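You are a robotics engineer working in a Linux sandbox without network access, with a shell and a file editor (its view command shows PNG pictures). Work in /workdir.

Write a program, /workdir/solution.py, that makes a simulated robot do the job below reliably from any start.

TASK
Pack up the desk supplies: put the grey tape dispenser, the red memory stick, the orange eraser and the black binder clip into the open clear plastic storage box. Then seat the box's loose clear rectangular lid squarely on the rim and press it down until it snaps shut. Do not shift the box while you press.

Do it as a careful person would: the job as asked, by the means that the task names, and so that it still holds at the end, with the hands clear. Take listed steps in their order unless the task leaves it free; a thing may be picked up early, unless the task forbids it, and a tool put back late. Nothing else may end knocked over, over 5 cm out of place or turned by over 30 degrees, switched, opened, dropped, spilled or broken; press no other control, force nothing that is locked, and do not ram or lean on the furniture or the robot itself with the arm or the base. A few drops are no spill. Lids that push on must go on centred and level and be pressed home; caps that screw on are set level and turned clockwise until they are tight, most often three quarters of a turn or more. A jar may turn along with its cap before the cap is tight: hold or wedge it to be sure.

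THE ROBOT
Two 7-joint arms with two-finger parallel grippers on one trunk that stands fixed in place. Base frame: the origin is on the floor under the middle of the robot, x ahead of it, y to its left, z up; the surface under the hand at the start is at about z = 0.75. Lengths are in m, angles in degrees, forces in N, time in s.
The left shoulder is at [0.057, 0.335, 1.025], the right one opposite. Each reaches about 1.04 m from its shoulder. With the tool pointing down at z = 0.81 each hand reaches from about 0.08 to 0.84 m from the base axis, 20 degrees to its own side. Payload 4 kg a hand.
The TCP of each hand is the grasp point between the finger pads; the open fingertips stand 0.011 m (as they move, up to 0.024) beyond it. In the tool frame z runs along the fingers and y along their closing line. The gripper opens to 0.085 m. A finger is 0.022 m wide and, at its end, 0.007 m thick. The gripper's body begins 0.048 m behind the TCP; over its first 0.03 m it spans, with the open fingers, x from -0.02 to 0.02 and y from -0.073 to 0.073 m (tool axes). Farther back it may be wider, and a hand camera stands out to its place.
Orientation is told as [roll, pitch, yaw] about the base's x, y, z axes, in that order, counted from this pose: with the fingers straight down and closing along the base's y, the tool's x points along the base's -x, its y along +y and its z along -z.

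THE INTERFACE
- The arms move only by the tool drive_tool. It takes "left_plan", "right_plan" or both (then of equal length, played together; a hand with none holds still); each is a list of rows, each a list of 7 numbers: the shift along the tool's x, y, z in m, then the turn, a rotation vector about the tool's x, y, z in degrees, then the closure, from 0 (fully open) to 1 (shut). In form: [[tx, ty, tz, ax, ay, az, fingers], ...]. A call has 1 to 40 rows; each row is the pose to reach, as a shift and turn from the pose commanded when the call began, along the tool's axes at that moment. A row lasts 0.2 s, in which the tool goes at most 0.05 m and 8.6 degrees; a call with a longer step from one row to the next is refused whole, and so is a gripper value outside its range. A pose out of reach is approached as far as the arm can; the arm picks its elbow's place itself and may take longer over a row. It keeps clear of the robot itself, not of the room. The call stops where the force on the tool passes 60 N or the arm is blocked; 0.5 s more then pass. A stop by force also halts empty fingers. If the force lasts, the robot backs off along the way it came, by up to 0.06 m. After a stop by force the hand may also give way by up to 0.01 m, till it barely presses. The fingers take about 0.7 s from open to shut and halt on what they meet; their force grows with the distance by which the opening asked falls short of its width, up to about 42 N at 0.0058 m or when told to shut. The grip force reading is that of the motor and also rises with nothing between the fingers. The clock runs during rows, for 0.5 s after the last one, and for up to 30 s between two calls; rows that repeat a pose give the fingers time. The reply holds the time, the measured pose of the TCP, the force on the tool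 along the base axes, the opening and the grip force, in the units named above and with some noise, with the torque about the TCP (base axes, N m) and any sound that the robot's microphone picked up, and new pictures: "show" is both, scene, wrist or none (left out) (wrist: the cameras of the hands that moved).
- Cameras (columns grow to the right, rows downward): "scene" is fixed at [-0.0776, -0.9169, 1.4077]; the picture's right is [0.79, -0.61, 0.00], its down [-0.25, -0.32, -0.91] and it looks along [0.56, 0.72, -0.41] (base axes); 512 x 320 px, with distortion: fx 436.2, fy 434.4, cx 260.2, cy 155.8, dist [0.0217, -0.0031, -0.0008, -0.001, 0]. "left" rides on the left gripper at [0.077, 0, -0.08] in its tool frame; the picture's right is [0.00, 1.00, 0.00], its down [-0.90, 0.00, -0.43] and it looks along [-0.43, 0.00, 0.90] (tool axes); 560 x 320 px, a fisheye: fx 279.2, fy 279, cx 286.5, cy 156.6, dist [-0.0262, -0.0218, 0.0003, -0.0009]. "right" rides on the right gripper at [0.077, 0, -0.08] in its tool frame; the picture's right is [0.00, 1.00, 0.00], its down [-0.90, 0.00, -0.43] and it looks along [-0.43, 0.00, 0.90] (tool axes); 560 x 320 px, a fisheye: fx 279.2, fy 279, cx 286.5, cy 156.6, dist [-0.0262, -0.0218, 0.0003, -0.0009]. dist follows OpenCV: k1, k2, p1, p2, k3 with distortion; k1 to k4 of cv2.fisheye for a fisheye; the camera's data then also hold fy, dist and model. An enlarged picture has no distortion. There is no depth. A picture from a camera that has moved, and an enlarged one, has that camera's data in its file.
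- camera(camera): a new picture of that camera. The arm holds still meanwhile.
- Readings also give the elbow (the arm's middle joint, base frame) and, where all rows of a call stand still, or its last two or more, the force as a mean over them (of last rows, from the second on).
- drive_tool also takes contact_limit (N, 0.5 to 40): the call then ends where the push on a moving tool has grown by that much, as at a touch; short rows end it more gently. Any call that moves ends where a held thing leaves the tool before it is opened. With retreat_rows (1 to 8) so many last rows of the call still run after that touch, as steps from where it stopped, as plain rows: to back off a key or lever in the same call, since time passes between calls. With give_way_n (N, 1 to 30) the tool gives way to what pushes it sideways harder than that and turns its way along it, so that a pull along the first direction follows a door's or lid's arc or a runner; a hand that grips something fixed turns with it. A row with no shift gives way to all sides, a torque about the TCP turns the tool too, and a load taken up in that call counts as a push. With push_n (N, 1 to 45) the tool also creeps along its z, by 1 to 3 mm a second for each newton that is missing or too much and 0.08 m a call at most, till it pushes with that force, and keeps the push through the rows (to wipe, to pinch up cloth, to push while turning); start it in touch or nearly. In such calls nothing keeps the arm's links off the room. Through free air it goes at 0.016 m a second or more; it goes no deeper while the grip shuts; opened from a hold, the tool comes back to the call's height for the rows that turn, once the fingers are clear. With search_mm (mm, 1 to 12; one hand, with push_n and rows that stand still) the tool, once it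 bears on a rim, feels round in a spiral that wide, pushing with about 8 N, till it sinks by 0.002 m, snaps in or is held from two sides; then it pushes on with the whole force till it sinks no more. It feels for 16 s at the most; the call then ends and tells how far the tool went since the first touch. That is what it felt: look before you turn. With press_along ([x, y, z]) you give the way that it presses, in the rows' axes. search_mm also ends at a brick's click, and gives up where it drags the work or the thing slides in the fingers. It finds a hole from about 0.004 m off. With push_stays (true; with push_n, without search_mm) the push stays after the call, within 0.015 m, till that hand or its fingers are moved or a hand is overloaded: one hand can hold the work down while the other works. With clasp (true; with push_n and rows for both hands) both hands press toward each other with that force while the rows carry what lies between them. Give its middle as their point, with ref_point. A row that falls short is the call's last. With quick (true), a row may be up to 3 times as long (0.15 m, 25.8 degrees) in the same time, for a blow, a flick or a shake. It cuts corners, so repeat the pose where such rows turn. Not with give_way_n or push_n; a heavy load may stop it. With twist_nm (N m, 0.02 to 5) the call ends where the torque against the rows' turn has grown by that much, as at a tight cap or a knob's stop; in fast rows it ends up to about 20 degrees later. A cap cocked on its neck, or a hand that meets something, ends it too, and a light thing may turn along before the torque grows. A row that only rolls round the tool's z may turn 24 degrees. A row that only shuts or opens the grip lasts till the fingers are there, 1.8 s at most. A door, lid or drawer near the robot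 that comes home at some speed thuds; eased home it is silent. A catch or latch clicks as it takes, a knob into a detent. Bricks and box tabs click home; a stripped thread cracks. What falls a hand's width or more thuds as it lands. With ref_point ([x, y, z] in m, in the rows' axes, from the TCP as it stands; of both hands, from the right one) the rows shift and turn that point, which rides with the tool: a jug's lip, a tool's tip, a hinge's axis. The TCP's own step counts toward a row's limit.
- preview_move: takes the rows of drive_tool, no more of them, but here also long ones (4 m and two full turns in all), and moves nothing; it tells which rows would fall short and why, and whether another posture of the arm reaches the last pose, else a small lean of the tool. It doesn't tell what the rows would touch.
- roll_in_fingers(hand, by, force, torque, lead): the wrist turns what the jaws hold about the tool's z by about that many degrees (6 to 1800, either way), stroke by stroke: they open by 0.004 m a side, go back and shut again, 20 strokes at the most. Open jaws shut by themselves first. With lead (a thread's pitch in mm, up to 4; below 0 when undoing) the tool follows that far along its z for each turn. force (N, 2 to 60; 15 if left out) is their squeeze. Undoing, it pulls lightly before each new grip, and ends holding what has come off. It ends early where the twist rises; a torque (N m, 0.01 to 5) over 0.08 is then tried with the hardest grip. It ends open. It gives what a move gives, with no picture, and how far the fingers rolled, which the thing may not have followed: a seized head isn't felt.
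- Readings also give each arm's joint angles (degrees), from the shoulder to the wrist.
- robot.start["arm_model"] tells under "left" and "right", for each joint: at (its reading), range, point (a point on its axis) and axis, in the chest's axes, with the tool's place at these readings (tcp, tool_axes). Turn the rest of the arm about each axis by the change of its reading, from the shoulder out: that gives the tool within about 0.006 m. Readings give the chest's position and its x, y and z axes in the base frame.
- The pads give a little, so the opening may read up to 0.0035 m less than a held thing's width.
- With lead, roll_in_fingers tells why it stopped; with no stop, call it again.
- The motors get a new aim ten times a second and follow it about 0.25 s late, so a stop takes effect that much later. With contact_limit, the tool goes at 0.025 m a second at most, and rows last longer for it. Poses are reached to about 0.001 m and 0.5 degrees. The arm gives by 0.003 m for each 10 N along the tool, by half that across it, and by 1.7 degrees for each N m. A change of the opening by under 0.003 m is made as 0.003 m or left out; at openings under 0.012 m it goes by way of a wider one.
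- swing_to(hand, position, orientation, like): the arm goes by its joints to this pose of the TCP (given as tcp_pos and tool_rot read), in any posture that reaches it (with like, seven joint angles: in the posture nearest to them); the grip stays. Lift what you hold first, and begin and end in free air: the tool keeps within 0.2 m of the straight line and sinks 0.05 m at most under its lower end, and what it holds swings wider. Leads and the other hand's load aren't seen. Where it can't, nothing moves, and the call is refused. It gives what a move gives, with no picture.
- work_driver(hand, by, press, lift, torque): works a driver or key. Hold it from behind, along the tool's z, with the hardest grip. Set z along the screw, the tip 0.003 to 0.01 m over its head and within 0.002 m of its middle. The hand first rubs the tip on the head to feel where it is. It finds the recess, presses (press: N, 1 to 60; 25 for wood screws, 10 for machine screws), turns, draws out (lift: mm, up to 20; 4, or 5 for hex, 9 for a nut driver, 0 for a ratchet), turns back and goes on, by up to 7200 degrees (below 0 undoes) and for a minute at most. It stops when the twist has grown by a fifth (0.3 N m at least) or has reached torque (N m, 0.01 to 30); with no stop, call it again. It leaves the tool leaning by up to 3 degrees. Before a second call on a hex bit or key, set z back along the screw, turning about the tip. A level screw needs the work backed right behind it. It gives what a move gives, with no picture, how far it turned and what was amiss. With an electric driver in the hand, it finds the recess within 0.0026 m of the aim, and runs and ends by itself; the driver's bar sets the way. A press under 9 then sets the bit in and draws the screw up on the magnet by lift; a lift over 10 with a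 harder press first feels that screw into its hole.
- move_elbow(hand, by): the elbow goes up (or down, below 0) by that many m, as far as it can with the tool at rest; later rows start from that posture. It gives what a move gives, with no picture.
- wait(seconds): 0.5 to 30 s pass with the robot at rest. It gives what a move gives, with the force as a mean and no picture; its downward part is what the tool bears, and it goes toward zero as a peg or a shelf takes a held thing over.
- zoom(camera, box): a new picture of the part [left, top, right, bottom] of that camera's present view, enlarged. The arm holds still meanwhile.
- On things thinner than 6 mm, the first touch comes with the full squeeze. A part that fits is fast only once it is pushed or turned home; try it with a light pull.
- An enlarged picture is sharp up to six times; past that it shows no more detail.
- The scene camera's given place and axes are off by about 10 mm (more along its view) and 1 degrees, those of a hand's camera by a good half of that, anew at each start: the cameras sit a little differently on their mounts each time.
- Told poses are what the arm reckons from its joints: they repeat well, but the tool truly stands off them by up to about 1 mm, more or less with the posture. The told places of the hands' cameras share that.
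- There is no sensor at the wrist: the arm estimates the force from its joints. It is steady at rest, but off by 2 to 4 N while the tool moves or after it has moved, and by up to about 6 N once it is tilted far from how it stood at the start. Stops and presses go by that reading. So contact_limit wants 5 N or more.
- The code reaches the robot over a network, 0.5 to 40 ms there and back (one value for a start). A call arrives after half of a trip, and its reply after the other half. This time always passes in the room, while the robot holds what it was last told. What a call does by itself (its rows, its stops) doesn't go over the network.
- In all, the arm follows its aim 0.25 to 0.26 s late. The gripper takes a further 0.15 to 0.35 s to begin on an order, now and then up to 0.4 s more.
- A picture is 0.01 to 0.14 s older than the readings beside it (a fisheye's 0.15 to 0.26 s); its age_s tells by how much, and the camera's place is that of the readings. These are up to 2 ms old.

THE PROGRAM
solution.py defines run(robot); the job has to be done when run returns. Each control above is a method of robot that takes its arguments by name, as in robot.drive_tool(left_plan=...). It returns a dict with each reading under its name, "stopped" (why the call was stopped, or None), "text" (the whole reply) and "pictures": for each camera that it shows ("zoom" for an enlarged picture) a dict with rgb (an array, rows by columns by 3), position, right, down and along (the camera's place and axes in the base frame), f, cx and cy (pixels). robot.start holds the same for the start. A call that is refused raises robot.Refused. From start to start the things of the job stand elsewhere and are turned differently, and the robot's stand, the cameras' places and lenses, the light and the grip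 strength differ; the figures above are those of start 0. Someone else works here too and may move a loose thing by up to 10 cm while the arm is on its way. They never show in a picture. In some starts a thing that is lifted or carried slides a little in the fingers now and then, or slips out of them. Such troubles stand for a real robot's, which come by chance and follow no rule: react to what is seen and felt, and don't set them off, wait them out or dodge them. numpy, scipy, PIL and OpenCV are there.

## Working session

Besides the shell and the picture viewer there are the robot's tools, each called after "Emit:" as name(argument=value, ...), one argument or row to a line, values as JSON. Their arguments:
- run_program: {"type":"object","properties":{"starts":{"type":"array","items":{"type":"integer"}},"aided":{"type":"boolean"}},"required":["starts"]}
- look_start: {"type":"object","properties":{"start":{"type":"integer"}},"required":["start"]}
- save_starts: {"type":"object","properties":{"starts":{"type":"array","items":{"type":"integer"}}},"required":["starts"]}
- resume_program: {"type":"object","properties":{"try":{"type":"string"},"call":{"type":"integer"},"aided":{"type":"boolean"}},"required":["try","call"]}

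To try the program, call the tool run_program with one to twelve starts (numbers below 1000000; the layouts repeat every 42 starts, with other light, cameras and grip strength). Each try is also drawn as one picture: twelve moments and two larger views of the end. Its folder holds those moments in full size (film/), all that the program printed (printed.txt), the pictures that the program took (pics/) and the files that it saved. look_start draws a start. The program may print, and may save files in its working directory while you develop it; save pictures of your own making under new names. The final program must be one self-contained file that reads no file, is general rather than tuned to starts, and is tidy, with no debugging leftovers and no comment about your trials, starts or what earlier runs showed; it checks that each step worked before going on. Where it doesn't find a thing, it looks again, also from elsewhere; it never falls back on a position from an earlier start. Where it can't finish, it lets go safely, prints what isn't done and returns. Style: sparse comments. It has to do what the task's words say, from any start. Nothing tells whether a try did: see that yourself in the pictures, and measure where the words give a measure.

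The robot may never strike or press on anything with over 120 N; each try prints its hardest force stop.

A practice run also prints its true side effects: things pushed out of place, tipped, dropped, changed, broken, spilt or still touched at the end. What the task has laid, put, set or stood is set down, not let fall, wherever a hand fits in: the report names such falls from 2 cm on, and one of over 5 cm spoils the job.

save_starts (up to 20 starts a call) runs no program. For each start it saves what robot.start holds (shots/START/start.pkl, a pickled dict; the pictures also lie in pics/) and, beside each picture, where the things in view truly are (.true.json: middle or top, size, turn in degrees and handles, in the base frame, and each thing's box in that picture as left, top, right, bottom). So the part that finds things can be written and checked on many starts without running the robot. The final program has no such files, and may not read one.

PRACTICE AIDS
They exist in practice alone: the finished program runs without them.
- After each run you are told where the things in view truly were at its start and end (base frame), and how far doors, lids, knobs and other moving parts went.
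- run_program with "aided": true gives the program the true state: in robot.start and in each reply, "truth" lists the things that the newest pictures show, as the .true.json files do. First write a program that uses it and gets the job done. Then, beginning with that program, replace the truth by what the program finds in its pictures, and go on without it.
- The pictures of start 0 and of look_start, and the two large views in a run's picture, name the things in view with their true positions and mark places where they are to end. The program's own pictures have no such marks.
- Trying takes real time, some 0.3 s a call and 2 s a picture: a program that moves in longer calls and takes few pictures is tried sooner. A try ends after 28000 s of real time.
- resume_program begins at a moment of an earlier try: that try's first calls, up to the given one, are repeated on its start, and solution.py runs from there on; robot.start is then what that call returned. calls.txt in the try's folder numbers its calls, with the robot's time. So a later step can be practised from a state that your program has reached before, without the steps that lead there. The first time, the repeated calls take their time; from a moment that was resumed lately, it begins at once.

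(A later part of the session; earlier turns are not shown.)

```bash
cd /workdir; cat src/d_vision.py
```

```text
# ---------------------------------------------------------------- seeing

class View:
    """A hand camera's picture; `mount` (shift, then turn) corrects the camera's told place."""

    def __init__(self, picture, mount, hidden=()):
        self.picture, self.mount, self.hidden = picture, np.array(mount), hidden
        self.told_axes = np.array([picture["right"], picture["down"], picture["along"]], float).T
        self.told_place = np.array(picture["position"], float)
        self.focal = np.array([picture["f"], picture.get("fy", picture["f"])])
        self.middle = np.array([picture["cx"], picture["cy"]])
        self.angles = np.linspace(0, 1.25, 2000)
        self.radii = self.angles * (1 + sum(k * self.angles ** (2 * i + 2) for i, k in enumerate(picture["dist"])))
        rgb = np.asarray(picture["rgb"])
        rows, columns = np.indices(rgb.shape[:2])
        blind = (np.hypot(columns - self.middle[0], rows - self.middle[1]) > 0.93 * self.focal[0]).astype(np.uint8)
        for part in hidden:
            ahead = part[(part - self.told_place) @ self.told_axes[:, 2] > 0.02]
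            if len(ahead) > 2:
                cv2.fillConvexPoly(blind, cv2.convexHull(self.project(ahead).astype(np.int32)), 1)
        margin = 9 if self.mount.any() else 31
        blind = cv2.dilate(blind, np.ones((margin, margin), np.uint8)) > 0
        self.colour = np.log(rgb.astype(np.float32) + 6)
        self.colour -= self.desk_colour(self.colour[~blind])
        self.colour[blind] = np.nan

    @staticmethod
    def desk_colour(pixels):
        light = pixels[pixels[:, 1] > np.percentile(pixels[:, 1], 80) - 0.5]
        warmth = light[:, 0] - light[:, 2]
        low, high = np.percentile(warmth, (45, 90))
        return np.median(light[(warmth >= low) & (warmth <= high)], 0)

    def without(self, thing):
        return View(self.picture, self.mount, [*self.hidden, thing.shell() @ turn_z(thing.yaw).T + thing.centre])

    def camera(self, mount=None):
        mount = self.mount if mount is None else mount
        return self.told_place + self.told_axes @ mount[:3], self.told_axes @ turn(mount[3:])

    def project(self, points):
        place, axes = self.camera()
        local = (points - place) @ axes
        off = np.hypot(local[..., 0], local[..., 1]) + 1e-12
        radius = np.interp(np.arctan2(off, local[..., 2]), self.angles, self.radii, right=3.0)
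        return local[..., :2] * (radius / off)[..., None] * self.focal + self.middle

    def on_level(self, pixels, z, mount=None):
        place, axes = self.camera(mount)
        flat = (pixels - self.middle) / self.focal
        radius = np.linalg.norm(flat, axis=-1, keepdims=True) + 1e-12
        angle = np.interp(radius, self.radii, self.angles)
        rays = np.concatenate([flat / radius * np.sin(angle), np.cos(angle)], -1) @ axes.T
        return place + rays * ((z - place[2]) / rays[..., 2])[..., None]

    def sample(self, points):
        """Log colours relative to the desk's at a 2-d array of points; NaN where nothing is seen."""
        pixels = self.project(points).astype(np.float32)
        return cv2.remap(self.colour, pixels, None, cv2.INTER_LINEAR, borderValue=(np.nan,) * 3)


def grid(centre, half, step, z, yaw=0.0):
    """Points on a level, indexed [along the yaw, across it]."""
    u, v = (np.arange(-round(h / step), round(h / step) + 1) * step for h in np.broadcast_to(half, 2))
    return point(centre, z) + u[:, None, None] * heading(yaw) + v[None, :, None] * heading(yaw + 90.0)


def plastic(colour):
    """Rises where the bluish clear plastic covers what lies behind it."""
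    return colour[..., 2] - 0.5 * colour[..., 0]


def search_outline(view, shape, centre, half, step=0.005):
    """The pose within `half` of `centre` at which the shape's outline stands out most."""
    border = int(0.16 / step)
    levels = [grid(centre, np.add(half, border * step), step, z) for z in (shape.top, shape.foot)]
    images = [plastic(view.sample(level)) for level in levels]
    inner = levels[0][border:-border, border:-border]
    to_camera = (view.camera()[0] - inner).astype(np.float32)

    def shifted(image, offset):
        i, j = border + np.rint(offset[:2] / step).astype(int)
        return image[i:i + inner.shape[0], j:j + inner.shape[1]]

    best, found = -1.0, None
    for yaw in range(0, 180, 3):
        points, normals = (part @ turn_z(float(yaw)).T for part in shape.outline(0.022))
        score = np.zeros(inner.shape[:2], np.float32)
        for spot, normal in zip(points, normals):
            steps = [shifted(image, spot - (0.006 + inset) * normal) - shifted(image, spot + (0.006 - inset) * normal)
                     for image, inset in zip(images, (0.0, BOX_TAPER * (shape.name == BOX.name)))]
            beyond = to_camera @ normal.astype(np.float32) > spot @ normal
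            score += np.nan_to_num(np.clip(np.where(beyond, steps[1], steps[0]), -0.04, 0.08))
        if score.max() > best:
            best, found = score.max(), shape.at(inner.reshape(-1, 3)[score.argmax()], yaw)
    return found


def outline_edges(view, thing, reach):
    """Pixels and heights of the edge found within `reach` of the thing's outline, and how many were sought."""
    points, normals = (part @ turn_z(thing.yaw).T for part in thing.outline(0.007))
    points += point(thing.xy, thing.top)
    count = len(points)
    beyond = ((view.camera()[0] - points) * normals).sum(1) > -0.005
    if thing.name == BOX.name:
        points, normals = points[~beyond], normals[~beyond]
    else:
        points[:, 2] -= np.where(beyond, thing.size[2], 0.001)
    pixel = (view.camera()[0][2] - thing.top) / view.focal[0]
    offsets = np.arange(-reach - 3 * pixel, reach + 3 * pixel, pixel / 3)
    lines = points[:, None] + offsets[:, None] * normals[:, None]
    tangents = np.cross(UP, normals)[:, None]
    profiles = np.mean([plastic(view.sample(lines + t * tangents)) for t in np.linspace(-0.003, 0.003, 5)], 0)
    slopes = -ndimage.gaussian_filter1d(profiles, 3.0, axis=1, order=1, mode="nearest", truncate=3.0)[:, 8:-8] * 7.5
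    seen = np.isfinite(slopes).all(1)
    slopes, points, normals = slopes[seen], points[seen], normals[seen]
    peak = slopes.argmax(1)
    inner = np.clip(peak, 1, slopes.shape[1] - 2)
    before, top, after = (slopes[np.arange(len(peak)), inner + k] for k in (-1, 0, 1))
    clear = (peak == inner) & (top > 0.025)
    shift = offsets[8 + inner] + pixel / 3 * 0.5 * (after - before) / np.maximum(2 * top - before - after, 1e-9)
    edge = (points + shift[:, None] * normals)[clear]
    return view.project(edge), edge[:, 2], count


def fit_outline(views, thing, calibrate=False):
    """Refines the thing's pose on its edges in the views, and if asked the camera's mount as well.

    Returns the thing and the share of its outline that was found where it should be."""
    swell = 0.0
    for reach in (0.016, 0.008, 0.004, 0.003):
        edges = [outline_edges(view, thing, reach) for view in views]
        if sum(len(heights) for _, heights, _ in edges) < 20:
            return thing, 0.0
        mount = views[0].mount

        def misfit(values):
            trial = thing.at(values[:2] / 1000, values[2])
            trial_mount = np.append(values[4:7] / 1000, values[7:]) if calibrate else None
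            gaps = [trial.outside(view.on_level(pixels, heights, trial_mount)) * 1000 - values[3]
                    for view, (pixels, heights, _) in zip(views, edges)]
            return np.concatenate(gaps + [values[3:] * (0.5, 0.1, 0.1, 0.1, 1, 1, 1)[:len(values) - 3]])

        start = [*thing.xy * 1000, thing.yaw, swell] + ([*mount[:3] * 1000, *mount[3:]] if calibrate else [])
        fit = least_squares(misfit, start, loss="cauchy", f_scale=reach * 150, x_scale="jac", max_nfev=30)
        thing, swell = thing.at(fit.x[:2] / 1000, fit.x[2]), fit.x[3]
        for view in views if calibrate else ():
            view.mount = np.append(fit.x[4:7] / 1000, fit.x[7:])
    return thing, float((abs(fit.fun) < 1.0).sum() / sum(count for _, _, count in edges))


def redness(colour):
    return colour[..., 0] - colour[..., 1]


def yellowness(colour):
    return colour[..., 1] - colour[..., 2]


def desk_like(colour):
    return (abs(redness(colour)) < 0.12) & (abs(yellowness(colour) + 0.01) < 0.12) & (colour[..., 1] > -0.65)


def patch_masks(kind, colour, step):
    """Masks that may hold the small item's telling patch of colour."""
    red, yellow, light = redness(colour), yellowness(colour), colour[..., 1]
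    if kind.name == STICK.name:
        return [(red > level) & (yellow < 0.08) for level in (0.5, 0.32)]
    if kind.name == ERASER.name:
        return [(red > level) & (yellow > 0.1) for level in (0.33, 0.22)]
    around = cv2.morphologyEx(np.nan_to_num(light, nan=-3), cv2.MORPH_CLOSE, np.ones((int(0.045 / step),) * 2, np.uint8))
    return [(light < around - level) & (red < 0.2) for level in (0.95, 0.75, 0.55)]


# The patch at each small item's rear end: its longer and shorter side, and the height it is seen at.
PATCH = {STICK.name: (0.051, 0.019, 0.009), ERASER.name: (0.038, 0.022, 0.010), CLIP.name: (0.032, 0.020, 0.012)}


def find_patches(view, kind, centre, half, step):
    length, width, height = PATCH[kind.name]
    crosswise = kind.name == CLIP.name
    level = grid(centre, half, step, DESK + height)
    colour = cv2.GaussianBlur(view.sample(level), None, 0.0008 / step)
    unseen, on_desk = np.isnan(colour[..., 0]), desk_like(colour)
    for mask in patch_masks(kind, colour, step):
        mask = cv2.morphologyEx(mask.astype(np.uint8), cv2.MORPH_CLOSE, np.ones((3, 3), np.uint8))
        for contour in cv2.findContours(mask, cv2.RETR_EXTERNAL, cv2.CHAIN_APPROX_NONE)[0]:
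            if not 0.3 < cv2.contourArea(contour) * step ** 2 / (length * width) < 2.6:
                continue
            blob = cv2.drawContours(np.zeros_like(mask), [contour], 0, 1, -1)
            spots = level[blob > 0][:, :2]
            spread, directions = np.linalg.eigh(np.cov(spots.T))
            sizes = np.sqrt(12 * spread[::-1])
            ring = cv2.dilate(blob, np.ones((2 * int(0.012 / step) + 1,) * 2, np.uint8)) > blob
            badness = (2 * abs(np.log(sizes[0] / length)) + 0.8 * abs(np.log(sizes[1] / np.clip(sizes[1], kind.size[2], width)))
                       + 2 * abs(1 - len(spots) * step ** 2 / sizes.prod()) + 2 * unseen[ring].mean())
            if crosswise:
                inside = colour[blob > 0]
                badness += (1.5 * max(0.0, 0.8 - on_desk[ring].mean()) + 5 * max(0.0, np.median(redness(inside)) + 0.02)
                            + 2 * max(0.0, np.median(inside[:, 1]) + 0.8))
            if badness < 1:
                xy, yaw, own = spots.mean(0), bearing(directions[:, 1 - crosswise]), sizes[1] if crosswise else length + 0.001
                yaw += 180 * (end_detail(view, xy, yaw + 180, own) > end_detail(view, xy, yaw, own))
                rear = xy - own / 2 * heading(yaw)[:2]
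                if crosswise:
                    rear, yaw, contrast = fit_clip_back(view, rear, yaw)
                    badness = 0.6 * badness + max(0.0, 0.9 - contrast)
                yield kind.at(rear + kind.size[0] / 2 * heading(yaw)[:2], yaw, DESK), badness


def fit_clip_back(view, rear, yaw):
    """The nearby pose in which the edges of the clip's back are sharpest; a gleam on its top doesn't upset them."""
    half = CLIP.size[1] / 2
    edges = np.array([(0, y, 0, -1, 0, 0) for y in np.linspace(0.002 - half, half - 0.002, 10)]
                     + [(x, side * half, 0, 0, side, 0) for x in np.linspace(0.002, 0.013, 4) for side in (1, -1)])
    centres = grid(rear, 0.007, 0.001, DESK + 0.014).reshape(-1, 1, 3)
    inset = 2 * (view.camera()[0][2] - DESK) / view.focal[0]
    fits = []
    for angle in yaw + np.arange(-36.0, 37.0, 2.0):
        outer, inner = (view.sample(centres + (edges[:, :3] + k * edges[:, 3:]) @ turn_z(angle).T)[..., 1] for k in (inset, -inset))
        contrast = np.tanh(np.nan_to_num(outer - inner) / 0.6).mean(1)
        fits.append((centres[contrast.argmax(), 0, :2], angle, contrast.max()))
    return max(fits, key=lambda fit: fit[2])


def end_detail(view, xy, yaw, length):
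    """How much fine detail (a plug, a bare end, handles) lies just beyond one end of a patch."""
    beyond = grid(xy + (length / 2 + 0.009) * heading(yaw)[:2], (0.004, 0.016), 0.001, DESK + 0.007, yaw)
    return np.sort(np.nan_to_num(abs(np.diff(view.sample(beyond)[..., 1].mean(0), 2))))[-8:].mean()


def find_dispenser(view, centre, half, step, yaws):
    """The best match of a yellow strip of tape, part of which may glare white, in a bluish grey frame."""
    level = grid(centre, np.add(half, 0.08), step, DESK + 0.058)
    colour = view.sample(level)
    yellow = np.nan_to_num(np.clip(yellowness(colour), -0.2, 0.28) * (redness(colour) < 0.15))
    tape = np.where(colour[..., 2] > 0.4, np.float32(0.2), yellow)
    window = grid((0, 0), 0.085, step, 0.0)
    matches = []
    for yaw in yaws:
        body, strip = (Thing("", size, yaw=yaw).outside(window) for size in ((0.142, 0.055, 0), (0.120, 0.019, 0)))
        parts = ((tape, strip < 0), (yellow.clip(0), strip < 0),
                 (np.maximum(yellow, tape - 0.2), (body < 0) & (strip > 0.003)), (yellow, (body > 0) & (body < 0.008)))
        strip, tint, frame, beyond = (cv2.filter2D(image, -1, (part / part.sum()).astype(np.float32), borderType=cv2.BORDER_CONSTANT)
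                                      for image, part in parts)
        match = np.minimum.reduce([(strip - 1.3 * frame + 0.3 * beyond) / 0.38, strip / 0.16, tint / 0.12])
        matches.append((TAPE.at(level.reshape(-1, 3)[match.argmax()], yaw), match.max()))
    item, match = max(matches, key=lambda found: found[1])
    return item, max(0.0, 0.8 - match) / 0.5


def find_item(view, kind, centre, half, step):
    """Sightings of the item within `half` of `centre`, each with how badly it matches (0 to 1), best first."""
    if kind.name == TAPE.name:
        item, _ = find_dispenser(view, centre, half, 0.003, np.arange(0.0, 180, 6))
        item, badness = find_dispenser(view, item.xy, 0.01, step, item.yaw + np.arange(-5.0, 5.1, 1))
        light = np.nan_to_num(view.sample(grid(item.xy, (0.04, 0.02), 0.002, DESK + 0.048, item.yaw))[..., 1], nan=-0.7)
        beside_strip = light[:, [0, 1, 2, -3, -2, -1]]
        to_dark_hub = item.yaw + 180 * (beside_strip[:11].mean() < beside_strip[-11:].mean())
        found = [(item.at(item.xy + 0.004 * heading(to_dark_hub)[:2], to_dark_hub), badness)]
    else:
        found = find_patches(view, kind, centre, half, step)
    return sorted((sighting for sighting in found if sighting[1] < 1), key=lambda sighting: sighting[1])


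def find_front_edge(view):
    """How far ahead the desk begins on the robot's left."""
    level = grid((0.5, 0.28), (0.14, 0.2), 0.004, DESK)
    warm = view.sample(level)[..., 0]
    steps = np.nan_to_num(np.clip(warm[4:] - warm[:-4], -0.3, 0.3)).sum(1)
    return level[2 + abs(steps).argmax(), 0, 0]


class Clutter(Thing):
    """Other things on the desk, as a map of the distance to them."""

    STEP = 0.004

    def __init__(self, level, mask, height):
        super().__init__("clutter", (0.0, 0.0, height), xy=level[0, 0])
        self.distance = np.ones(mask.shape, np.float32)
        if mask.any():
            self.distance[:] = (ndimage.distance_transform_edt(~mask) - ndimage.distance_transform_edt(mask)) * self.STEP

    def outside(self, points):
        i, j = (np.clip(((points[..., k] - float(self.xy[k])) / self.STEP + 0.5).astype(int), 0, self.distance.shape[k] - 1)
                for k in (0, 1))
        return self.distance[i, j]


def without_specks(mask, size):
    return cv2.morphologyEx(mask.astype(np.uint8), cv2.MORPH_OPEN, np.ones((size, size), np.uint8))


def find_tall_clutter(view, front_edge, front_height=0.102, back_height=0.29):
    """Large dark things such as a file rack, which is low at its front and tall behind.

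    Its walls mirror the desk, so the dark patch may begin only at their upper edges."""
    level = grid((0.75, -0.1), (0.45, 0.7), Clutter.STEP, DESK)
    light, camera = view.sample(level)[..., 1], view.camera()[0] - level[0, 0]
    dark = (light < -1.0) & (level[..., 0] > front_edge + 0.05)
    dark = without_specks(cv2.morphologyEx(without_specks(dark, 3), cv2.MORPH_CLOSE, np.ones((3, 3), np.uint8)), 13)
    mask = np.zeros_like(dark)
    for contour in cv2.findContours(dark, cv2.RETR_EXTERNAL, cv2.CHAIN_APPROX_NONE)[0]:
        if cv2.contourArea(contour) * Clutter.STEP ** 2 > 0.01:
            nearer = np.rint(contour - (contour - camera[1::-1] / Clutter.STEP) * front_height / camera[2]).astype(np.int32)
            walls = cv2.fillConvexPoly(np.zeros_like(dark), cv2.convexHull(np.vstack([contour, nearer])), 1) & (light < -0.4)
            cv2.fillConvexPoly(mask, cv2.convexHull(cv2.findNonZero(without_specks(walls, 5))), 1)
    depth = level[..., 0] - level[..., 0][mask > 0].min(initial=9.0)
    return [Clutter(level, mask > 0, front_height), Clutter(level, (mask > 0) & (depth > 0.11), back_height)]


def find_low_clutter(view, front_edge, lid, known):
    """Whatever else lies on the lid's side of the desk."""
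    level = grid((0.7, 0.25), (0.45, 0.65), Clutter.STEP, DESK)
    colour = view.sample(level)
    mask = (yellowness(colour) < -0.13) | (colour[..., 1] < -0.7)
    mask &= (level[..., 0] > front_edge + 0.015) & (level[..., 1] > lid.xy[1])
    camera = view.camera()[0]
    for thing in known:
        for z in thing.foot, thing.top:
            mask &= thing.outside(camera + (level - camera) * (camera[2] - z) / (camera[2] - DESK)) > 0.02
    return Clutter(level, without_specks(mask, 3) > 0, 0.09)
```

```bash
cd /workdir; cat src/e_plan.py src/f_lid.py
```

```text
# ---------------------------------------------------------------- planning a pick and a put

TRAVEL_FLOOR = BOX.top + 0.025

# The width between the pads, their turn from the item's sides, their places along it and the fingertips' height.
Grip = namedtuple("Grip", "width turn spots height")
GRIPS = {TAPE.name: [Grip(0.058, 0, (0.0, 0.0), 0.014)],
         STICK.name: [Grip(0.019, 0, (-0.020, 0.008), 0.0015)],
         ERASER.name: [Grip(0.022, 0, (-0.017, 0.017), 0.0015), Grip(0.062, 90, (0.0, 0.0), 0.0015)],
         CLIP.name: [Grip(0.032, 0, (-0.017, -0.016), 0.0015)]}
ROLL_GRIP = Grip(0.019, 0, (0.022, 0.036), 0.056)
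ROOMY = 0.012
STRETCH = 0.730
RANDOM = np.random.default_rng(0)
RESTING_SPOT = {hand: np.array([0.48, 0.47 * SIDE[hand], DESK]) for hand in HANDS}


def maximise(rate, low, high):
    """Climbs from many random rows of parameters at once, with ever fewer climbers and shorter steps."""
    low, high = np.array(low, float), np.array(high, float)
    rows = RANDOM.uniform(low, high, (8000, len(low)))
    scores = rate(rows)
    for stage, count in enumerate((128, 128, 96, 64, 48, 32, 24, 16, 12, 8, 4, 2, 1)):
        shape = count, 900 // count, len(low)
        steps = (high - low) * 0.12 * 0.83 ** stage * RANDOM.normal(size=shape) * (RANDOM.random(shape) < 0.4)
        steps[:, 0] = 0
        trials = np.clip(rows[np.argsort(-scores)[:count], None] + steps, low, high)
        rated = rate(trials.reshape(-1, len(low))).reshape(count, -1)
        rows, scores = trials[np.arange(count), rated.argmax(1)], rated.max(1)
    return rows[0]


def posed(points, place, axes):
    return points.astype(np.float32) @ np.swapaxes(axes, 1, 2).astype(np.float32) + place[:, None].astype(np.float32)


def headroom(points, place, axes, clutter):
    """How far a hand with these points stays, in each pose, from all that stands on the desk."""
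    points = posed(points, place, axes)
    return np.minimum.reduce([points[..., 2] - TRAVEL_FLOOR] + [thing.gap(points) - 0.02 for thing in clutter]).min(1)


def route(hand, start, end, points, clutter):
    """Poses through the free air, straight if that suits the arm, else by a detour."""
    place, axes = between(hand, start, end, rows=2)[0]
    arm = bearing(place - SHOULDER[hand])
    routes = []
    for rise, pull, lean in product((0, 0.03, 0.08), (0, 0.08), (0, 20)):
        via = place + rise * UP - pull * heading(arm), leaning(lean, arm) @ axes
        poses = between(hand, start, via) + between(hand, via, end)
        along = [np.array(part) for part in zip(*poses)]
        room = np.minimum(headroom(points, *along, clutter) + 0.004, reach_margin(hand, *along, STRETCH) + 0.002)
        routes.append((0.03 * (rise + pull) + 0.0001 * lean - np.minimum(room, 0).sum(), poses))
    return min(routes, key=lambda option: option[0])[1]


def viewpoint(hand, target, distance, facing, points, clutter):
    """The free tool pose whose camera looks at the target most steeply, from at least this distance.

    `facing` is the wished-for turn of the camera's side from the arm's bearing."""
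    arm = bearing(target - SHOULDER[hand])
    tilt, side = (v.ravel() for v in np.meshgrid(np.arange(-21.0, 46.0, 3.0), np.arange(-90.0, 91.0, 10.0)))
    swing = leaning(tilt, arm + 0 * tilt)
    axes = swing @ attitude(arm + side, CAMERA_PITCH + 0 * side, arm + side)
    options = []
    for extra in (0.0, 0.03, 0.07, 0.14):
        place = target + (distance + extra) * (swing @ UP) - axes @ CAMERA_AT
        room = np.minimum(reach_margin(hand, place, axes, 0.705), headroom(points, place, axes, clutter))
        cost = np.where(room > 0, abs(tilt) + 0.6 * abs(side - facing) + 300 * extra, np.inf)
        options.append((cost.min(), place[cost.argmin()], axes[cost.argmin()]))
    cost, *pose = min(options, key=lambda option: option[0])
    if np.isinf(cost):
        return viewpoint(hand, target + 0.25 * (RESTING_SPOT[hand] - target), distance + 0.03, facing, points, clutter)
    return pose


def way_out(axes, blend, rise):
    """The shift that backs the hand out by `rise` in height, between upright and along the fingers."""
    return (UP + blend[:, None] * (axes[:, :, 2] / np.minimum(axes[:, 2:, 2], -0.3) - UP)) * rise


def room_in_box(box, points):
    depth = float(box.top) - points[..., 2]
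    return np.maximum(-box.outside(points) - BOX_WALL - depth * (BOX_TAPER / float(box.size[2])), -depth)


def clearance(points, back, things, box=None):
    """The least gap to the things and to the box's walls from inside, while the points back out."""
    room = np.ones(len(points))
    for share in (0.0, 0.15, 0.3, 0.5, 0.75):
        moved = points + (share * back[:, None]).astype(np.float32)
        for thing in things:
            if share * (TRAVEL_FLOOR - DESK) < thing.size[2]:
                room = np.minimum(room, thing.gap(moved).min(1))
        if box:
            room = np.minimum(room, room_in_box(box, moved).min(1))
    return room


def reach_in_and_out(hand, place, axes, back):
    return np.minimum(reach_margin(hand, place, axes, STRETCH), reach_margin(hand, place + back, axes, STRETCH)) + 0.002


def shunned(failed, place, axes):
    """A penalty for tool poses like those that have failed."""
    return sum(0.012 * (np.linalg.norm(place - spot, axis=-1) < 0.03) * np.clip(5 * (axes * turned).sum((-1, -2)) - 14, 0, 1)
               for spot, turned in failed)


def worth(margins):
    margins = np.minimum(margins, ROOMY)
    least = margins.min(0)
    return least + 3 * np.minimum(least - 0.004, 0) + 0.2 * margins.sum(0)


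class Goal:
    """Where an item may be set down: inside `area` (with walls, if it is the box), clear of `neighbours`."""

    def __init__(self, area, neighbours, cost):
        self.area, self.neighbours, self.cost = area, neighbours, cost
        self.walled = area.name == BOX.name
        self.floor = BOX_FLOOR if self.walled else DESK


class Transfer:
    """One way for one hand to grip an item, and the search for its best poses."""

    PICK, PUT = slice(0, 5), slice(5, 12)

    def __init__(self, hand, item, grip, obstacles, failed, walls=None):
        self.hand, self.item, self.grip, self.failed, self.walls = hand, item, grip, failed, walls
        self.obstacles = [thing for thing in obstacles if thing.outside(item.centre) < 0.2]
        self.heavy = item.name == TAPE.name
        self.width = grip.width
        self.opening, self.release = self.width + (0.014 if walls else 0.020), self.width + 0.009
        first, last = grip.spots
        pitch, tilt = (32, 20) if self.heavy else (42, 28)
        self.low = [0, -pitch, -8, first, 0, -0.45, -0.45, -180, -tilt, -tilt, 0, -0.03]
        self.high = [1, pitch, 8, last, 1, 0.45, 0.45, 180, tilt, tilt, 1, 0.0 if self.heavy else 0.017]

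    def pick_poses(self, rows):
        """Tool poses at the item, the ways out, and how the item will sit in the tool frame."""
        flip, pitch, roll, spot, blend = rows.T
        item, tip = self.item, fingertip(self.width)
        facing = item.yaw + self.grip.turn + 180 * (flip > 0.5)
        level = attitude(facing, pitch, facing)
        axes = leaning(roll, facing + 90) @ level
        place = item.centre + spot[:, None] * heading(item.yaw) - axes[:, :, 2] * (tip - min(0.014, 0.4 * (item.size[2] - self.grip.height)))
        place -= (0.009 * np.sin(np.radians(pitch)))[:, None] * -heading(facing)
        lowest = tip * axes[:, 2, 2] - PAD_HALF_WIDTH * abs(axes[:, 2, 0]) - (self.opening / 2 + 0.005) * abs(axes[:, 2, 1])
        place[:, 2] = item.foot + self.grip.height - lowest
        offset = np.einsum("nji,nj->ni", level, item.centre - place) * (1, 0, 1)
        return place, axes, way_out(axes, blend, TRAVEL_FLOOR - item.foot), (offset, np.swapaxes(level, 1, 2) @ turn_z(item.yaw))

    def put_poses(self, rows, hold, goal):
        """Tool poses with the item just down, the ways out, and the item's middle and axes there."""
        u, v, yaw, tilt_x, tilt_y, blend, hover = rows.T
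        area, (offset, held_axes) = goal.area, hold
        item_axes = turn(np.stack([tilt_x, tilt_y, 0 * yaw], -1)) @ turn_z(area.yaw + yaw)
        axes = item_axes @ np.swapaxes(held_axes, 1, 2)
        centre = area.centre + np.stack([u, v, 0 * u], -1) * area.size @ turn_z(area.yaw).T
        to_centre = (axes @ offset[..., None])[..., 0]
        finger_low = (to_centre[:, 2] - fingertip(self.width) * axes[:, 2, 2] + PAD_HALF_WIDTH * abs(axes[:, 2, 0])
                      + (self.release / 2 + 0.007) * abs(axes[:, 2, 1]))
        centre[:, 2] = goal.floor + np.maximum(abs(item_axes[:, 2]) @ self.item.size / 2, finger_low) + np.maximum(hover, 0)
        return centre - to_centre, axes, way_out(axes, blend, TRAVEL_FLOOR - goal.floor), centre, item_axes

    def pick_room(self, place, axes, back):
        item, points = self.item, posed(hand_points(self.opening), place, axes)
        room = points[..., 2].min(1) - item.foot + ROOMY
        if self.heavy and not self.walls:
            room = np.minimum(room, blocks(item)[-1].gap(points).min(1) + 0.004)
        return np.minimum(room, clearance(points, back, self.obstacles, self.walls))

    def put_room(self, place, axes, back, shell, goal):
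        points = np.concatenate([posed(hand_points(self.release), place, axes), shell], 1)
        return clearance(points, back, goal.neighbours, goal.area if goal.walled else None)

    def rate(self, rows, goal, hold=None):
        """Scores and least margins; with `hold` the item is in the hand already and only the put counts."""
        margins, cost = np.full((4, len(rows)), ROOMY), np.zeros(len(rows))
        pick = None
        if hold is None:
            *pick, hold = self.pick_poses(rows[:, self.PICK])
            margins[0] = reach_in_and_out(self.hand, *pick)
            cost += 0.00004 * abs(rows[:, 1]) + 0.0007 * abs(rows[:, 2]) + 0.001 * rows[:, 4] + 0.007 * (self.grip.turn > 0)
            cost += 0.06 * abs(rows[:, 3] - np.mean(self.grip.spots)) + shunned(self.failed, *pick[:2])
        *put, centre, item_axes = self.put_poses(rows[:, self.PUT], hold, goal)
        shell = posed(self.item.shell(), centre, item_axes)
        margins[1] = reach_in_and_out(self.hand, *put)
        if goal.walled:
            margins[2] = room_in_box(goal.area, shell).min(1)
        hopeful = margins.min(0) > -0.01
        margins[2:, ~hopeful] -= 0.1
        margins[2, hopeful] = self.put_room(*(part[hopeful] for part in put), shell[hopeful], goal)
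        if pick:
            margins[3, hopeful] = self.pick_room(*(part[hopeful] for part in pick))
        drop = centre[:, 2] - goal.floor - self.item.size[2] / 2
        cost += (0.6 if self.heavy else 0.3) * drop + 2 * np.maximum(drop - 0.014, 0) + 0.7 * np.maximum(rows[:, 11], 0) + goal.cost(shell)
        return worth(margins) - cost - 0.5 * shunned(self.failed, *put[:2]), margins.min(0)

    def solve(self, goal, hold=None):
        self.row = maximise(lambda rows: self.rate(rows, goal, hold)[0], self.low, self.high)[None]
        self.score, self.margin = (float(value[0]) for value in self.rate(self.row, goal, hold))
        if hold is None:
            *pick, hold = self.pick_poses(self.row[:, self.PICK])
            self.pick = [part[0] for part in pick]
        self.goal, self.hold = goal, hold
        *self.put, centre, item_axes = (part[0] for part in self.put_poses(self.row[:, self.PUT], hold, goal))
        self.outcome = self.item.at(centre, bearing(item_axes[:, 0]), goal.floor)
        return self


def best_transfer(item, goal, obstacles, failed):
    options = [Transfer(hand, item, grip, obstacles, failed) for hand in HANDS for grip in GRIPS[item.name]
               if SIDE[hand] * item.xy[1] > -0.2]
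    return max((option.solve(goal) for option in options), key=lambda option: option.score)


class Shift(Transfer):
    """Moving the packed dispenser to a wall by its roll; a hand that holds its body is too wide to get there."""

    LIFT = 0.007 * UP

    def __init__(self, hand, item, box, obstacles):
        super().__init__(hand, item, ROLL_GRIP, obstacles, [], box)
        yaw = 180 * round(wrap(item.yaw - box.yaw) / 180)
        self.low[7:10], self.high[7:10] = (yaw - 4, -8, -8), (yaw + 4, 8, 8)

# ---------------------------------------------------------------- planning the lid's way

LEANS = np.arange(0.0, 43.0, 3.0)
SEATED_FOOT, CARRIED_FOOT = BOX.top - 0.006, TRAVEL_FLOOR + 0.004
SHUT_HAND = hand_points(0.0)
DRAG_COST, CLASP_COST = 0.005, 0.011

# A clasp spans the lid's length (0) or width (1), with both cameras on the left (0) or right (180).
Style = namedtuple("Style", "span facing")
STYLES = [Style(*style) for style in product((0, 1), (0, 180))]


def clasp_axis(lid, style):
    """The bearing from the right hand to the left one."""
    return (lid.yaw + 90 * style.span) % 180


def clasp_poses(hand, lid, style, leans, gap=0.0):
    """Poses in which the side of the shut fingers lies flat against the lid's skirt."""
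    axis = clasp_axis(lid, style)
    sine, cosine = np.sin(np.radians(leans))[..., None], np.cos(np.radians(leans))[..., None]
    place = point(lid.xy, lid.foot + 0.0012) + SIDE[hand] * (lid.size[style.span] / 2 + PAD_HALF_WIDTH + gap) * heading(axis)
    place = place - heading(axis - 90) * (0.024 * sine - 0.007 * cosine + 0.002) + UP * (0.0243 * cosine + 0.007 * sine)
    return place, attitude(axis + style.facing + 0 * leans, leans, axis - 90 + 0 * leans)


def clasp_margins(lid, shifts, obstacles, failed):
    """The least margin of reach and room, indexed [shift of the lid, style, hand, lean]."""
    margins = np.full((len(shifts), len(STYLES), 2, len(LEANS)), -1.0, np.float32)
    lift = UP * (CARRIED_FOOT - lid.foot)
    for style, hand in product(STYLES, HANDS):
        if abs(clasp_axis(lid, style) - 90) > 68:
            continue
        place, axes = clasp_poses(hand, lid, style, LEANS, 0.012)
        place, axes = place + shifts[:, None], np.broadcast_to(axes, (len(shifts), *axes.shape))
        margin = np.minimum(reach_margin(hand, place, axes, STRETCH), reach_margin(hand, place + lift, axes, STRETCH))
        hopeful = margin > -0.01
        points = posed(SHUT_HAND, place[hopeful], axes[hopeful])
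        for thing in obstacles:
            margin[hopeful] = np.minimum(margin[hopeful], thing.gap(points).min(1) - 0.005)
        margins[:, STYLES.index(style), HANDS.index(hand)] = margin - shunned(failed, place, axes)
    return margins


def carry_worth(start, end):
    """What the best clasp that suits both places is worth, from their margins."""
    margin = np.minimum(start, end).max(-1).min(-1).max(-1)
    return np.minimum(margin, 0.02) + 3 * np.minimum(margin - 0.005, 0)


def best_clasp(start, end):
    both = np.minimum(start, end)
    best = both.max(-1).min(-1).argmax()
    choice = (np.minimum(both[best], 0.03) - 0.0002 * abs(LEANS - 24)).argmax(1)
    return STYLES[best], dict(zip(HANDS, LEANS[choice]))


def plan_lid(lid, box, clutter, front_edge, failed):
    """The lid's next pose on its way to the rim and the clasp that takes it there (None: slide it).

    Where no clasp suits both the lid's place and the rim, it is slid or set down turned first."""
    obstacles = [box] + clutter
    seat = lid.at(box.xy, box.yaw, SEATED_FOOT)
    at_seat = clasp_margins(seat, np.zeros((1, 3)), clutter, failed)[0]
    if lid.foot > DESK:
        return seat, best_clasp(clasp_margins(lid, np.zeros((1, 3)), clutter, failed)[0], at_seat)
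    shifts = np.array([lid.centre] + [(x, y, lid.centre[2]) for x in np.arange(front_edge + 0.09, front_edge + 0.36, 0.025)
                                      for y in np.arange(-0.05, 0.41, 0.025)]) - lid.centre
    poses = [lid.at(lid.xy, lid.yaw + angle) for angle in range(0, 180, 15)]

    def room(pose, shifts):
        rim = pose.outline(0.03)[0] @ turn_z(pose.yaw).T + pose.centre + shifts[:, None]
        return np.minimum.reduce([rim[..., 0] - front_edge + 0.03] + [thing.outside(rim) for thing in obstacles]).min(1)

    margins = np.full((len(poses), len(shifts), *at_seat.shape), -1.0, np.float32)
    for pose, margin in zip(poses, margins):
        free = room(pose, shifts) > 0.015
        free[0] |= pose is poses[0]
        margin[free] = clasp_margins(pose, shifts[free], obstacles, failed)
    direct = carry_worth(margins, at_seat)
    onward = np.maximum(direct, direct.max(1, keepdims=True) - DRAG_COST)
    way = np.minimum.reduce([room(lid, shifts * share) for share in (0.15, 0.3, 0.45, 0.6, 0.8, 1.0)])
    best, step = -0.025, None
    for index in np.nonzero(way >= min(0.006, way[0] - 0.002))[0]:
        cost = (DRAG_COST + 0.01 * np.linalg.norm(shifts[index]) + 0.2 * max(0.0, 0.015 - way[index])) if index else 0.0
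        start = margins[0, index]
        if carry_worth(start, start) - cost <= best:
            continue
        via = np.minimum(carry_worth(start, margins), onward - 0.001) + 0.1 * (direct - onward).clip(-0.02) - CLASP_COST
        via -= 0.002 * np.linalg.norm(shifts - shifts[index], axis=1)
        turned, spot = np.unravel_index(via.argmax(), via.shape)
        stop = lid.at(lid.xy + shifts[spot, :2], poses[turned].yaw)
        for worth, pose, end in (direct[0, index], seat, at_seat), (via.max(), stop, margins[turned, spot]):
            if worth - cost > best:
                best = worth - cost
                step = (lid.at(lid.xy + shifts[index, :2], lid.yaw), None) if index else (pose, best_clasp(start, end))
    note('lid plan', best, step and (step[0].xy, step[0].yaw, step[0].foot, step[1]))
    return step
```

```bash
cd /workdir; cat src/g_site.py src/h_pack.py
```

```text
# ---------------------------------------------------------------- getting about and finding things

SURVEY = {"left": ((0.56, 0.25), (0.76, 0.25)), "right": ((0.56, -0.25), (0.76, -0.15))}
SURVEY_SHIFTS = ((0.0, 0.0), (0.03, 0.1), (-0.03, -0.1))
SURVEY_HEIGHT = 0.46
ITEMS = (TAPE, STICK, ERASER, CLIP)
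EMPTY = np.zeros((0, 3))


class Stuck(Exception):
    """The job can't be taken further."""


def nearer_hand(xy):
    return "left" if xy[1] > 0.02 else "right"


def apart(one, other):
    """How far an outline point moves between two poses of a thing."""
    return np.linalg.norm(one.xy - other.xy) + np.radians(abs(wrap(one.yaw - other.yaw, 180))) * one.size[0] / 2


def sightings(views, kind):
    found = [sighting for view in views for sighting in find_item(view, kind, view.camera()[0], (0.3, 0.42), 0.002)]
    distinct = []
    for item, _ in sorted(found, key=lambda sighting: sighting[1]):
        if all(np.linalg.norm(item.xy - other.xy) > 0.06 for other in distinct):
            distinct.append(item)
    return distinct


def has_moved(view, thing):
    """Whether the view shows enough of where the box or lid should be, and it isn't there."""
    points, normals = (part @ turn_z(thing.yaw).T for part in thing.outline(0.007))
    points += point(thing.xy, thing.top)
    far_side = ((view.camera()[0] - points) * normals).sum(1) < -0.005
    seen = np.isfinite(view.sample(points[:, None] + np.linspace(-0.012, 0.012, 5)[:, None] * normals[:, None])).all((1, 2))
    in_view = (seen & (far_side | (thing.name == LID.name))).mean()
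    found, quality = fit_outline([view], thing)
    note('moved?', found, in_view, quality, apart(found, thing))
    return in_view > 0.3 and (quality < 0.4 * in_view or apart(found, thing) > 0.008)


def best_outline(views, shape, centre, half):
    fits = [fit_outline([view], search_outline(view, shape, centre, half)) for view in views]
    return max(fits, key=lambda fit: fit[1])


class Site:
    """The robot at the desk, and what it knows of the things there."""

    def __init__(self, robot):
        self.robot, self.arms = robot, Arms(robot)
        self.mounts = {hand: np.zeros(6) for hand in HANDS}
        self.load = {hand: EMPTY for hand in HANDS}
        self.items, self.clutter, self.failed = {}, [], []
        self.box = self.lid = self.front_edge = None

    def bulk(self, hand):
        return np.vstack([hand_points(self.arms.width(hand))[::3], self.load[hand]])

    def travel(self, hand, place, axes):
        arms = self.arms
        arrived = arms.play({hand: route(hand, arms.aim[hand], (place, axes), self.bulk(hand), self.clutter)}, rest=2)
        arms.aim[hand] = arms.pose(hand)
        return arrived

    def viewpoint(self, hand, target, distance, facing=0.0):
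        return viewpoint(hand, target, distance, facing, self.bulk(hand), self.clutter)

    def park(self, hand):
        place, axes = self.viewpoint(hand, RESTING_SPOT[hand], SURVEY_HEIGHT)
        if np.linalg.norm(self.arms.aim[hand][0] - place) > 0.02:
            self.travel(hand, place, axes)

    def make_way(self, hand):
        self.park(HANDS[hand == "left"])

    def snap(self, hand):
        place, axes = self.arms.pose(hand)
        hidden = [part @ axes.T + place for part in hand_parts(self.arms.width(hand)) + [self.load[hand]]]
        return View(self.robot.camera(camera=hand)["pictures"][hand], self.mounts[hand], hidden)

    def look(self, hand, target, distance, facing=0.0):
        self.make_way(hand)
        self.arms.closure[hand] = 0.0
        self.travel(hand, *self.viewpoint(hand, target, distance, facing))
        return self.snap(hand)

    def survey(self, hand, shift):
        return [self.look(hand, point(np.add(spot, shift), DESK), SURVEY_HEIGHT) for spot in SURVEY[hand]]

    def calibrate(self, hand, thing, survey):
        """Finds how the hand's camera sits on its mount by looking at one outline from several sides."""
        views = [self.look(hand, point(thing.xy, thing.top), distance, facing)
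                 for distance, facing in ((0.29, -60), (0.35, 0), (0.29, 60), (0.23, 0))]
        thing, _ = fit_outline(views + survey, thing, calibrate=True)
        thing, quality = fit_outline(views, thing)
        note('calibrated', hand, thing, quality, views[0].mount * (1000, 1000, 1000, 1, 1, 1))
        if quality < 0.5:
            return None
        self.mounts[hand] = views[0].mount
        return thing

    def get_bearings(self):
        for hand in HANDS:
            self.arms.swing(hand, *self.viewpoint(hand, RESTING_SPOT[hand], SURVEY_HEIGHT))
        for shift in SURVEY_SHIFTS:
            left = self.survey("left", shift)
            self.lid = self.calibrate("left", best_outline(left, LID, (0.72, 0.25), (0.27, 0.3))[0], left)
            if self.lid:
                break
        else:
            raise Stuck("the lid was not found")
        self.front_edge = find_front_edge(left[0])
        for shift in SURVEY_SHIFTS:
            right = self.survey("right", shift)
            self.clutter = find_tall_clutter(right[1], self.front_edge)
            without_lid = [view.without(self.lid) for view in right]
            self.box = self.calibrate("right", best_outline(without_lid, BOX, (0.72, -0.1), (0.27, 0.3))[0], right)
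            if self.box:
                break
        else:
            raise Stuck("the box was not found")
        for kind in ITEMS:
            found = sightings(left + right, kind)
            note('survey', len(found), *found[:1])
            if found:
                self.items[kind.name] = found[0]
        self.clutter = find_tall_clutter(right[1], self.front_edge)
        self.clutter.append(find_low_clutter(left[1], self.front_edge, self.lid, [self.lid, self.box, *self.items.values()]))
        note('front edge', self.front_edge, site=self)

    def leads(self, kind, afield):
        """Places where the item may be; looks further afield as they run out."""
        last = self.items.get(kind.name)
        if last:
            yield last
            for facing in (40, -40):
                yield from sightings([self.look(nearer_hand(last.xy), last.centre, 0.4, facing)], kind)[:2]
        for shift, hand in product(SURVEY_SHIFTS if afield else (), HANDS):
            yield from sightings(self.survey(hand, shift), kind)[:3]

    def locate_item(self, kind, afield):
        """The item as seen from close above, or None."""
        for item in self.leads(kind, afield):
            for facing, aside in (0, 0.0), (40, 0.0), (-40, 0.05):
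                aimed = point(item.xy, item.top)
                view = self.look(nearer_hand(aimed), aimed - (aside, 0, 0), 0.25, facing)
                found = find_item(view, kind, aimed, 0.14, 0.001)
                note('close look', kind.name, *(found[0] if found else ()))
                if not found:
                    break
                item, badness = found[0]
                if badness < 0.5 and (np.linalg.norm(item.xy - aimed[:2]) < 0.03 or facing):
                    if self.in_box(item):
                        self.follow_box(view)
                    item.foot = BOX_FLOOR if self.in_box(item) else self.lid.top if self.lid.outside(item.centre) < 0 else DESK
                    self.items[kind.name] = item
                    return item
        return None

    def locate_outline(self, hand, thing):
        """The box or lid as seen from above, near where it was last, or None."""
        for distance, facing in (0.27, 0), (0.42, 50), (0.42, -50):
            view = self.look(hand, point(thing.xy, thing.top), distance, facing)
            found, quality = fit_outline([view], thing)
            if quality < 0.55 or apart(found, thing) > 0.012:
                found, _ = best_outline([view], thing, thing.xy, 0.6 * distance)
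                found, quality = fit_outline([self.look(hand, point(found.xy, found.top), 0.27)], found)
            note('outline', hand, found, quality)
            if quality > 0.5:
                return found
        return None

    def locate_lid(self):
        """Looks where the lid was left, then over the desk and on the box."""
        last = self.lid
        on_desk = [last.at(xy, last.yaw, DESK) for xy in (*SURVEY["left"], *SURVEY["right"])]
        for guess in last, *on_desk, last.at(self.box.xy, self.box.yaw, SEATED_FOOT):
            found = self.locate_outline(nearer_hand(guess.xy), guess)
            if found and (found.foot > DESK) == self.in_box(found):
                self.lid = found
                return
        raise Stuck("the lid was not found again")

    def in_box(self, item):
        return self.box.outside(item.centre) < 0

    def locate_box(self):
        box = self.locate_outline("right", self.box)
        if box is None:
            raise Stuck("the box was not found again")
        self.shift_box(box)

    def follow_box(self, view):
        box, quality = fit_outline([view], self.box)
        note('follow box', box, quality)
        if quality > 0.45:
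            self.shift_box(box)
        else:
            self.locate_box()

    def shift_box(self, new):
        old = self.box
        twist = wrap(new.yaw - old.yaw, 180)
        for name, item in self.items.items():
            if self.in_box(item):
                self.items[name] = item.at(new.centre + turn_z(twist) @ (item.centre - old.centre), item.yaw + twist)
        self.box = new.at(new.xy, old.yaw + twist)


# ---------------------------------------------------------------- packing

GUARD = 10.0
LIGHT_SQUEEZE = 0.004
HIGHEST_RELEASE = 0.015


def others(site, kind):
    return [item for name, item in site.items.items() if name != kind.name]


def obstacles(site, item):
    return [site.box, *site.clutter, *others(site, item)] + [site.lid] * int(item.foot < site.lid.top)


def box_axes(box):
    """The box's length and width as directions that point away from the robot."""
    return [way * np.sign(way @ (box.centre - SHOULDER["right"])) for way in heading(box.yaw + np.array([0.0, 90.0]))]


def box_goal(site, kind):
    packed = [part for item in others(site, kind) if site.in_box(item) for part in blocks(item)]
    along, across = box_axes(site.box)

    def askew_or_far(shell):
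        return 0.1 * (np.ptp(shell @ across, axis=1) - TAPE.size[1]) + 0.1 * (shell.mean(1) - site.box.centre) @ along

    return Goal(site.box, site.clutter + packed, askew_or_far if kind.name == TAPE.name else lambda shell: 0.0)


def corner_goal(site, side):
    along, across = box_axes(site.box)
    return Goal(site.box, site.clutter, lambda shell: (shell.mean(1) - site.box.centre) @ (0.5 * along - 2 * side * across) + 0.003 * side)


def desk_goal(site, item):
    """A free patch of desk that both hands reach, with the item's length pointing away from the robot."""
    around = obstacles(site, item) + [site.lid]
    spots = grid((site.front_edge + 0.15, 0.0), (0.1, 0.16), 0.01, DESK).reshape(-1, 3)
    room = np.minimum.reduce([thing.outside(spots) for thing in around])
    spot = spots[(np.minimum(room, 0.09) - 0.1 * abs(spots[:, 1] + 0.05) - 0.05 * spots[:, 0]).argmax()]
    return Goal(Thing("desk", (0.03, 0.03, 0.0), xy=spot), around, lambda shell: 0.1 * np.ptp(shell[..., 1], axis=1))


def choose_transfer(site, item, may_detour=True):
    """Straight into the box, or by way of a free spot if the item lies badly for that."""
    around, goal = obstacles(site, item), box_goal(site, item)
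    plan = best_transfer(item, goal, around, site.failed)
    note('plan', item.name, plan.hand, plan.grip.turn, plan.score, plan.margin, plan.row[0].round(2))
    if may_detour and (plan.margin < 0.003 or (plan.score < 0.002 and not plan.heavy)):
        aside = best_transfer(item, desk_goal(site, item), around, site.failed)
        onward = best_transfer(aside.outcome, goal, around, site.failed)
        note('aside', aside.hand, aside.score, aside.margin, aside.outcome.xy, 'onward', onward.hand, onward.score, onward.margin)
        if min(aside.score + 0.006, onward.score) > plan.score + 0.004:
            return aside
    return plan


def still_there(view, item):
    if np.isnan(view.sample(grid(item.xy, item.size[:2] / 2 + 0.005, 0.004, item.top, item.yaw))).mean() > 0.05:
        note('hidden', item.name)
        return True
    found = find_item(view, item, item.xy, 0.07, 0.001)
    note('pre-grasp', *(found[0] if found else ()))
    return any(apart(seen, item) < 0.012 for seen, _ in found)


def back_out(site, plan, poses, opening):
    place, axes, back = poses
    site.arms.set_fingers(plan.hand, opening)
    site.load[plan.hand] = EMPTY
    site.arms.move(plan.hand, place + back, axes, step=0.02)


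def take(site, plan, check_first):
    """Closes the fingers on the item; False, with the hand clear again, if they didn't get it."""
    arms, hand = site.arms, plan.hand
    place, axes, back = plan.pick
    site.make_way(hand)
    arms.closure[hand] = 0.0
    if not site.travel(hand, place + back, axes) or (check_first and not still_there(site.snap(hand), plan.item)):
        return False
    arms.set_fingers(hand, plan.opening)
    arms.move(hand, place, axes, step=0.01, contact_limit=GUARD)
    if arms.pose(hand)[0][2] < place[2] + 0.003:
        arms.set_fingers(hand, 0.0)
        note('gripped', arms.width(hand), plan.width, plan.item)
        if min(plan.width, *plan.item.size) - 0.004 < arms.width(hand) < plan.width + 0.005:
            if not plan.heavy:
                arms.set_fingers(hand, arms.width(hand) - LIGHT_SQUEEZE)
                note('eased', arms.width(hand), arms.reply[hand + '_grasp_force'])
            site.load[hand], arms.lost = posed(plan.item.shell(), *plan.hold)[0], False
            return True
    back_out(site, plan, plan.pick, plan.opening)
    return False


def carry(site, plan, start, end):
    """Takes the held item from one place to the other and lets go; False if it didn't arrive."""
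    arms, hand = site.arms, plan.hand
    place, axes, back = end
    arms.move(hand, start[0] + start[2], start[1], step=0.02)
    if not (arms.holds(hand) and site.travel(hand, place + back, axes)):
        return False
    if plan.goal.walled and end is plan.put and has_moved(site.snap(hand), site.box):
        return False
    arms.move(hand, place + 0.001 * UP, axes, step=0.01, contact_limit=GUARD)
    note('put', arms.pose(hand)[0][2] - place[2], arms.width(hand), arms.force(hand), plan.outcome)
    if not arms.holds(hand) or arms.pose(hand)[0][2] > place[2] + HIGHEST_RELEASE:
        arms.move(hand, place + back, step=0.02)
        return False
    back_out(site, plan, end, plan.release)
    return True


def transfer(site, plan):
    """Moves the item that is in the hand; if that fails, it goes back to where it was taken."""
    arms, hand = site.arms, plan.hand
    if carry(site, plan, plan.pick, plan.put):
        site.items[plan.item.name] = plan.outcome
        return True
    if not (arms.holds(hand) and carry(site, plan, (*arms.aim[hand], 0 * UP), plan.pick)):
        site.items[plan.item.name] = plan.item.at(arms.pose(hand)[0], plan.item.yaw)
        set_down(site, hand)
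    site.locate_box()
    return False


def set_down(site, hand):
    """Lowers whatever the hand still holds onto what lies under it, and opens."""
    arms, place = site.arms, site.arms.pose(hand)[0]
    if arms.holds(hand):
        arms.move(hand, point(place, DESK + 0.02), step=0.01, contact_limit=GUARD)
        arms.set_fingers(hand, arms.width(hand) + 0.01)
        arms.move(hand, place, step=0.02)
    site.load[hand] = EMPTY


def pack(site, kind):
    """Puts the item into the box and looks whether it is there."""
    released, before = False, None
    for attempt in range(8):
        item = site.locate_item(kind, afield=not released)
        if item is None or site.in_box(item):
            return released or item is not None
        plan = choose_transfer(site, item, attempt < 5)
        settled, before = before is not None and apart(item, before) < 0.006, item
        taken = take(site, plan, not settled)
        moved = taken and transfer(site, plan)
        if not moved:
            site.failed.append((plan.put if taken else plan.pick)[:2])
        released = moved and plan.goal.walled
    return released


def make_room(site):
    """Eases the packed dispenser into a corner, which leaves the small things a strip of floor."""
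    arms = site.arms
    for _ in range(3):
        item, across = site.items[TAPE.name], box_axes(site.box)[1]
        plan = max((Shift(hand, item, site.box, site.clutter).solve(corner_goal(site, side)) for hand, side in product(HANDS, (-1, 1))),
                   key=lambda plan: plan.score)
        now, then = (abs((pose.centre - site.box.centre) @ across) for pose in (item, plan.outcome))
        note('room', item, now, then, plan.hand, plan.margin, plan.row[0].round(2))
        if plan.margin < 0 or then < now + 0.008:
            return
        if take(site, plan, False):
            hand, (start, _, _), (end, axes, _) = plan.hand, plan.pick, plan.put
            if arms.move(hand, start + Shift.LIFT, step=0.004) and arms.move(hand, end + Shift.LIFT, axes, step=0.008):
                arms.move(hand, end, step=0.003, contact_limit=GUARD)
            back_out(site, plan, (*arms.pose(hand), plan.put[2]), plan.release)
        if site.locate_item(TAPE, afield=False) is None:
            return
```

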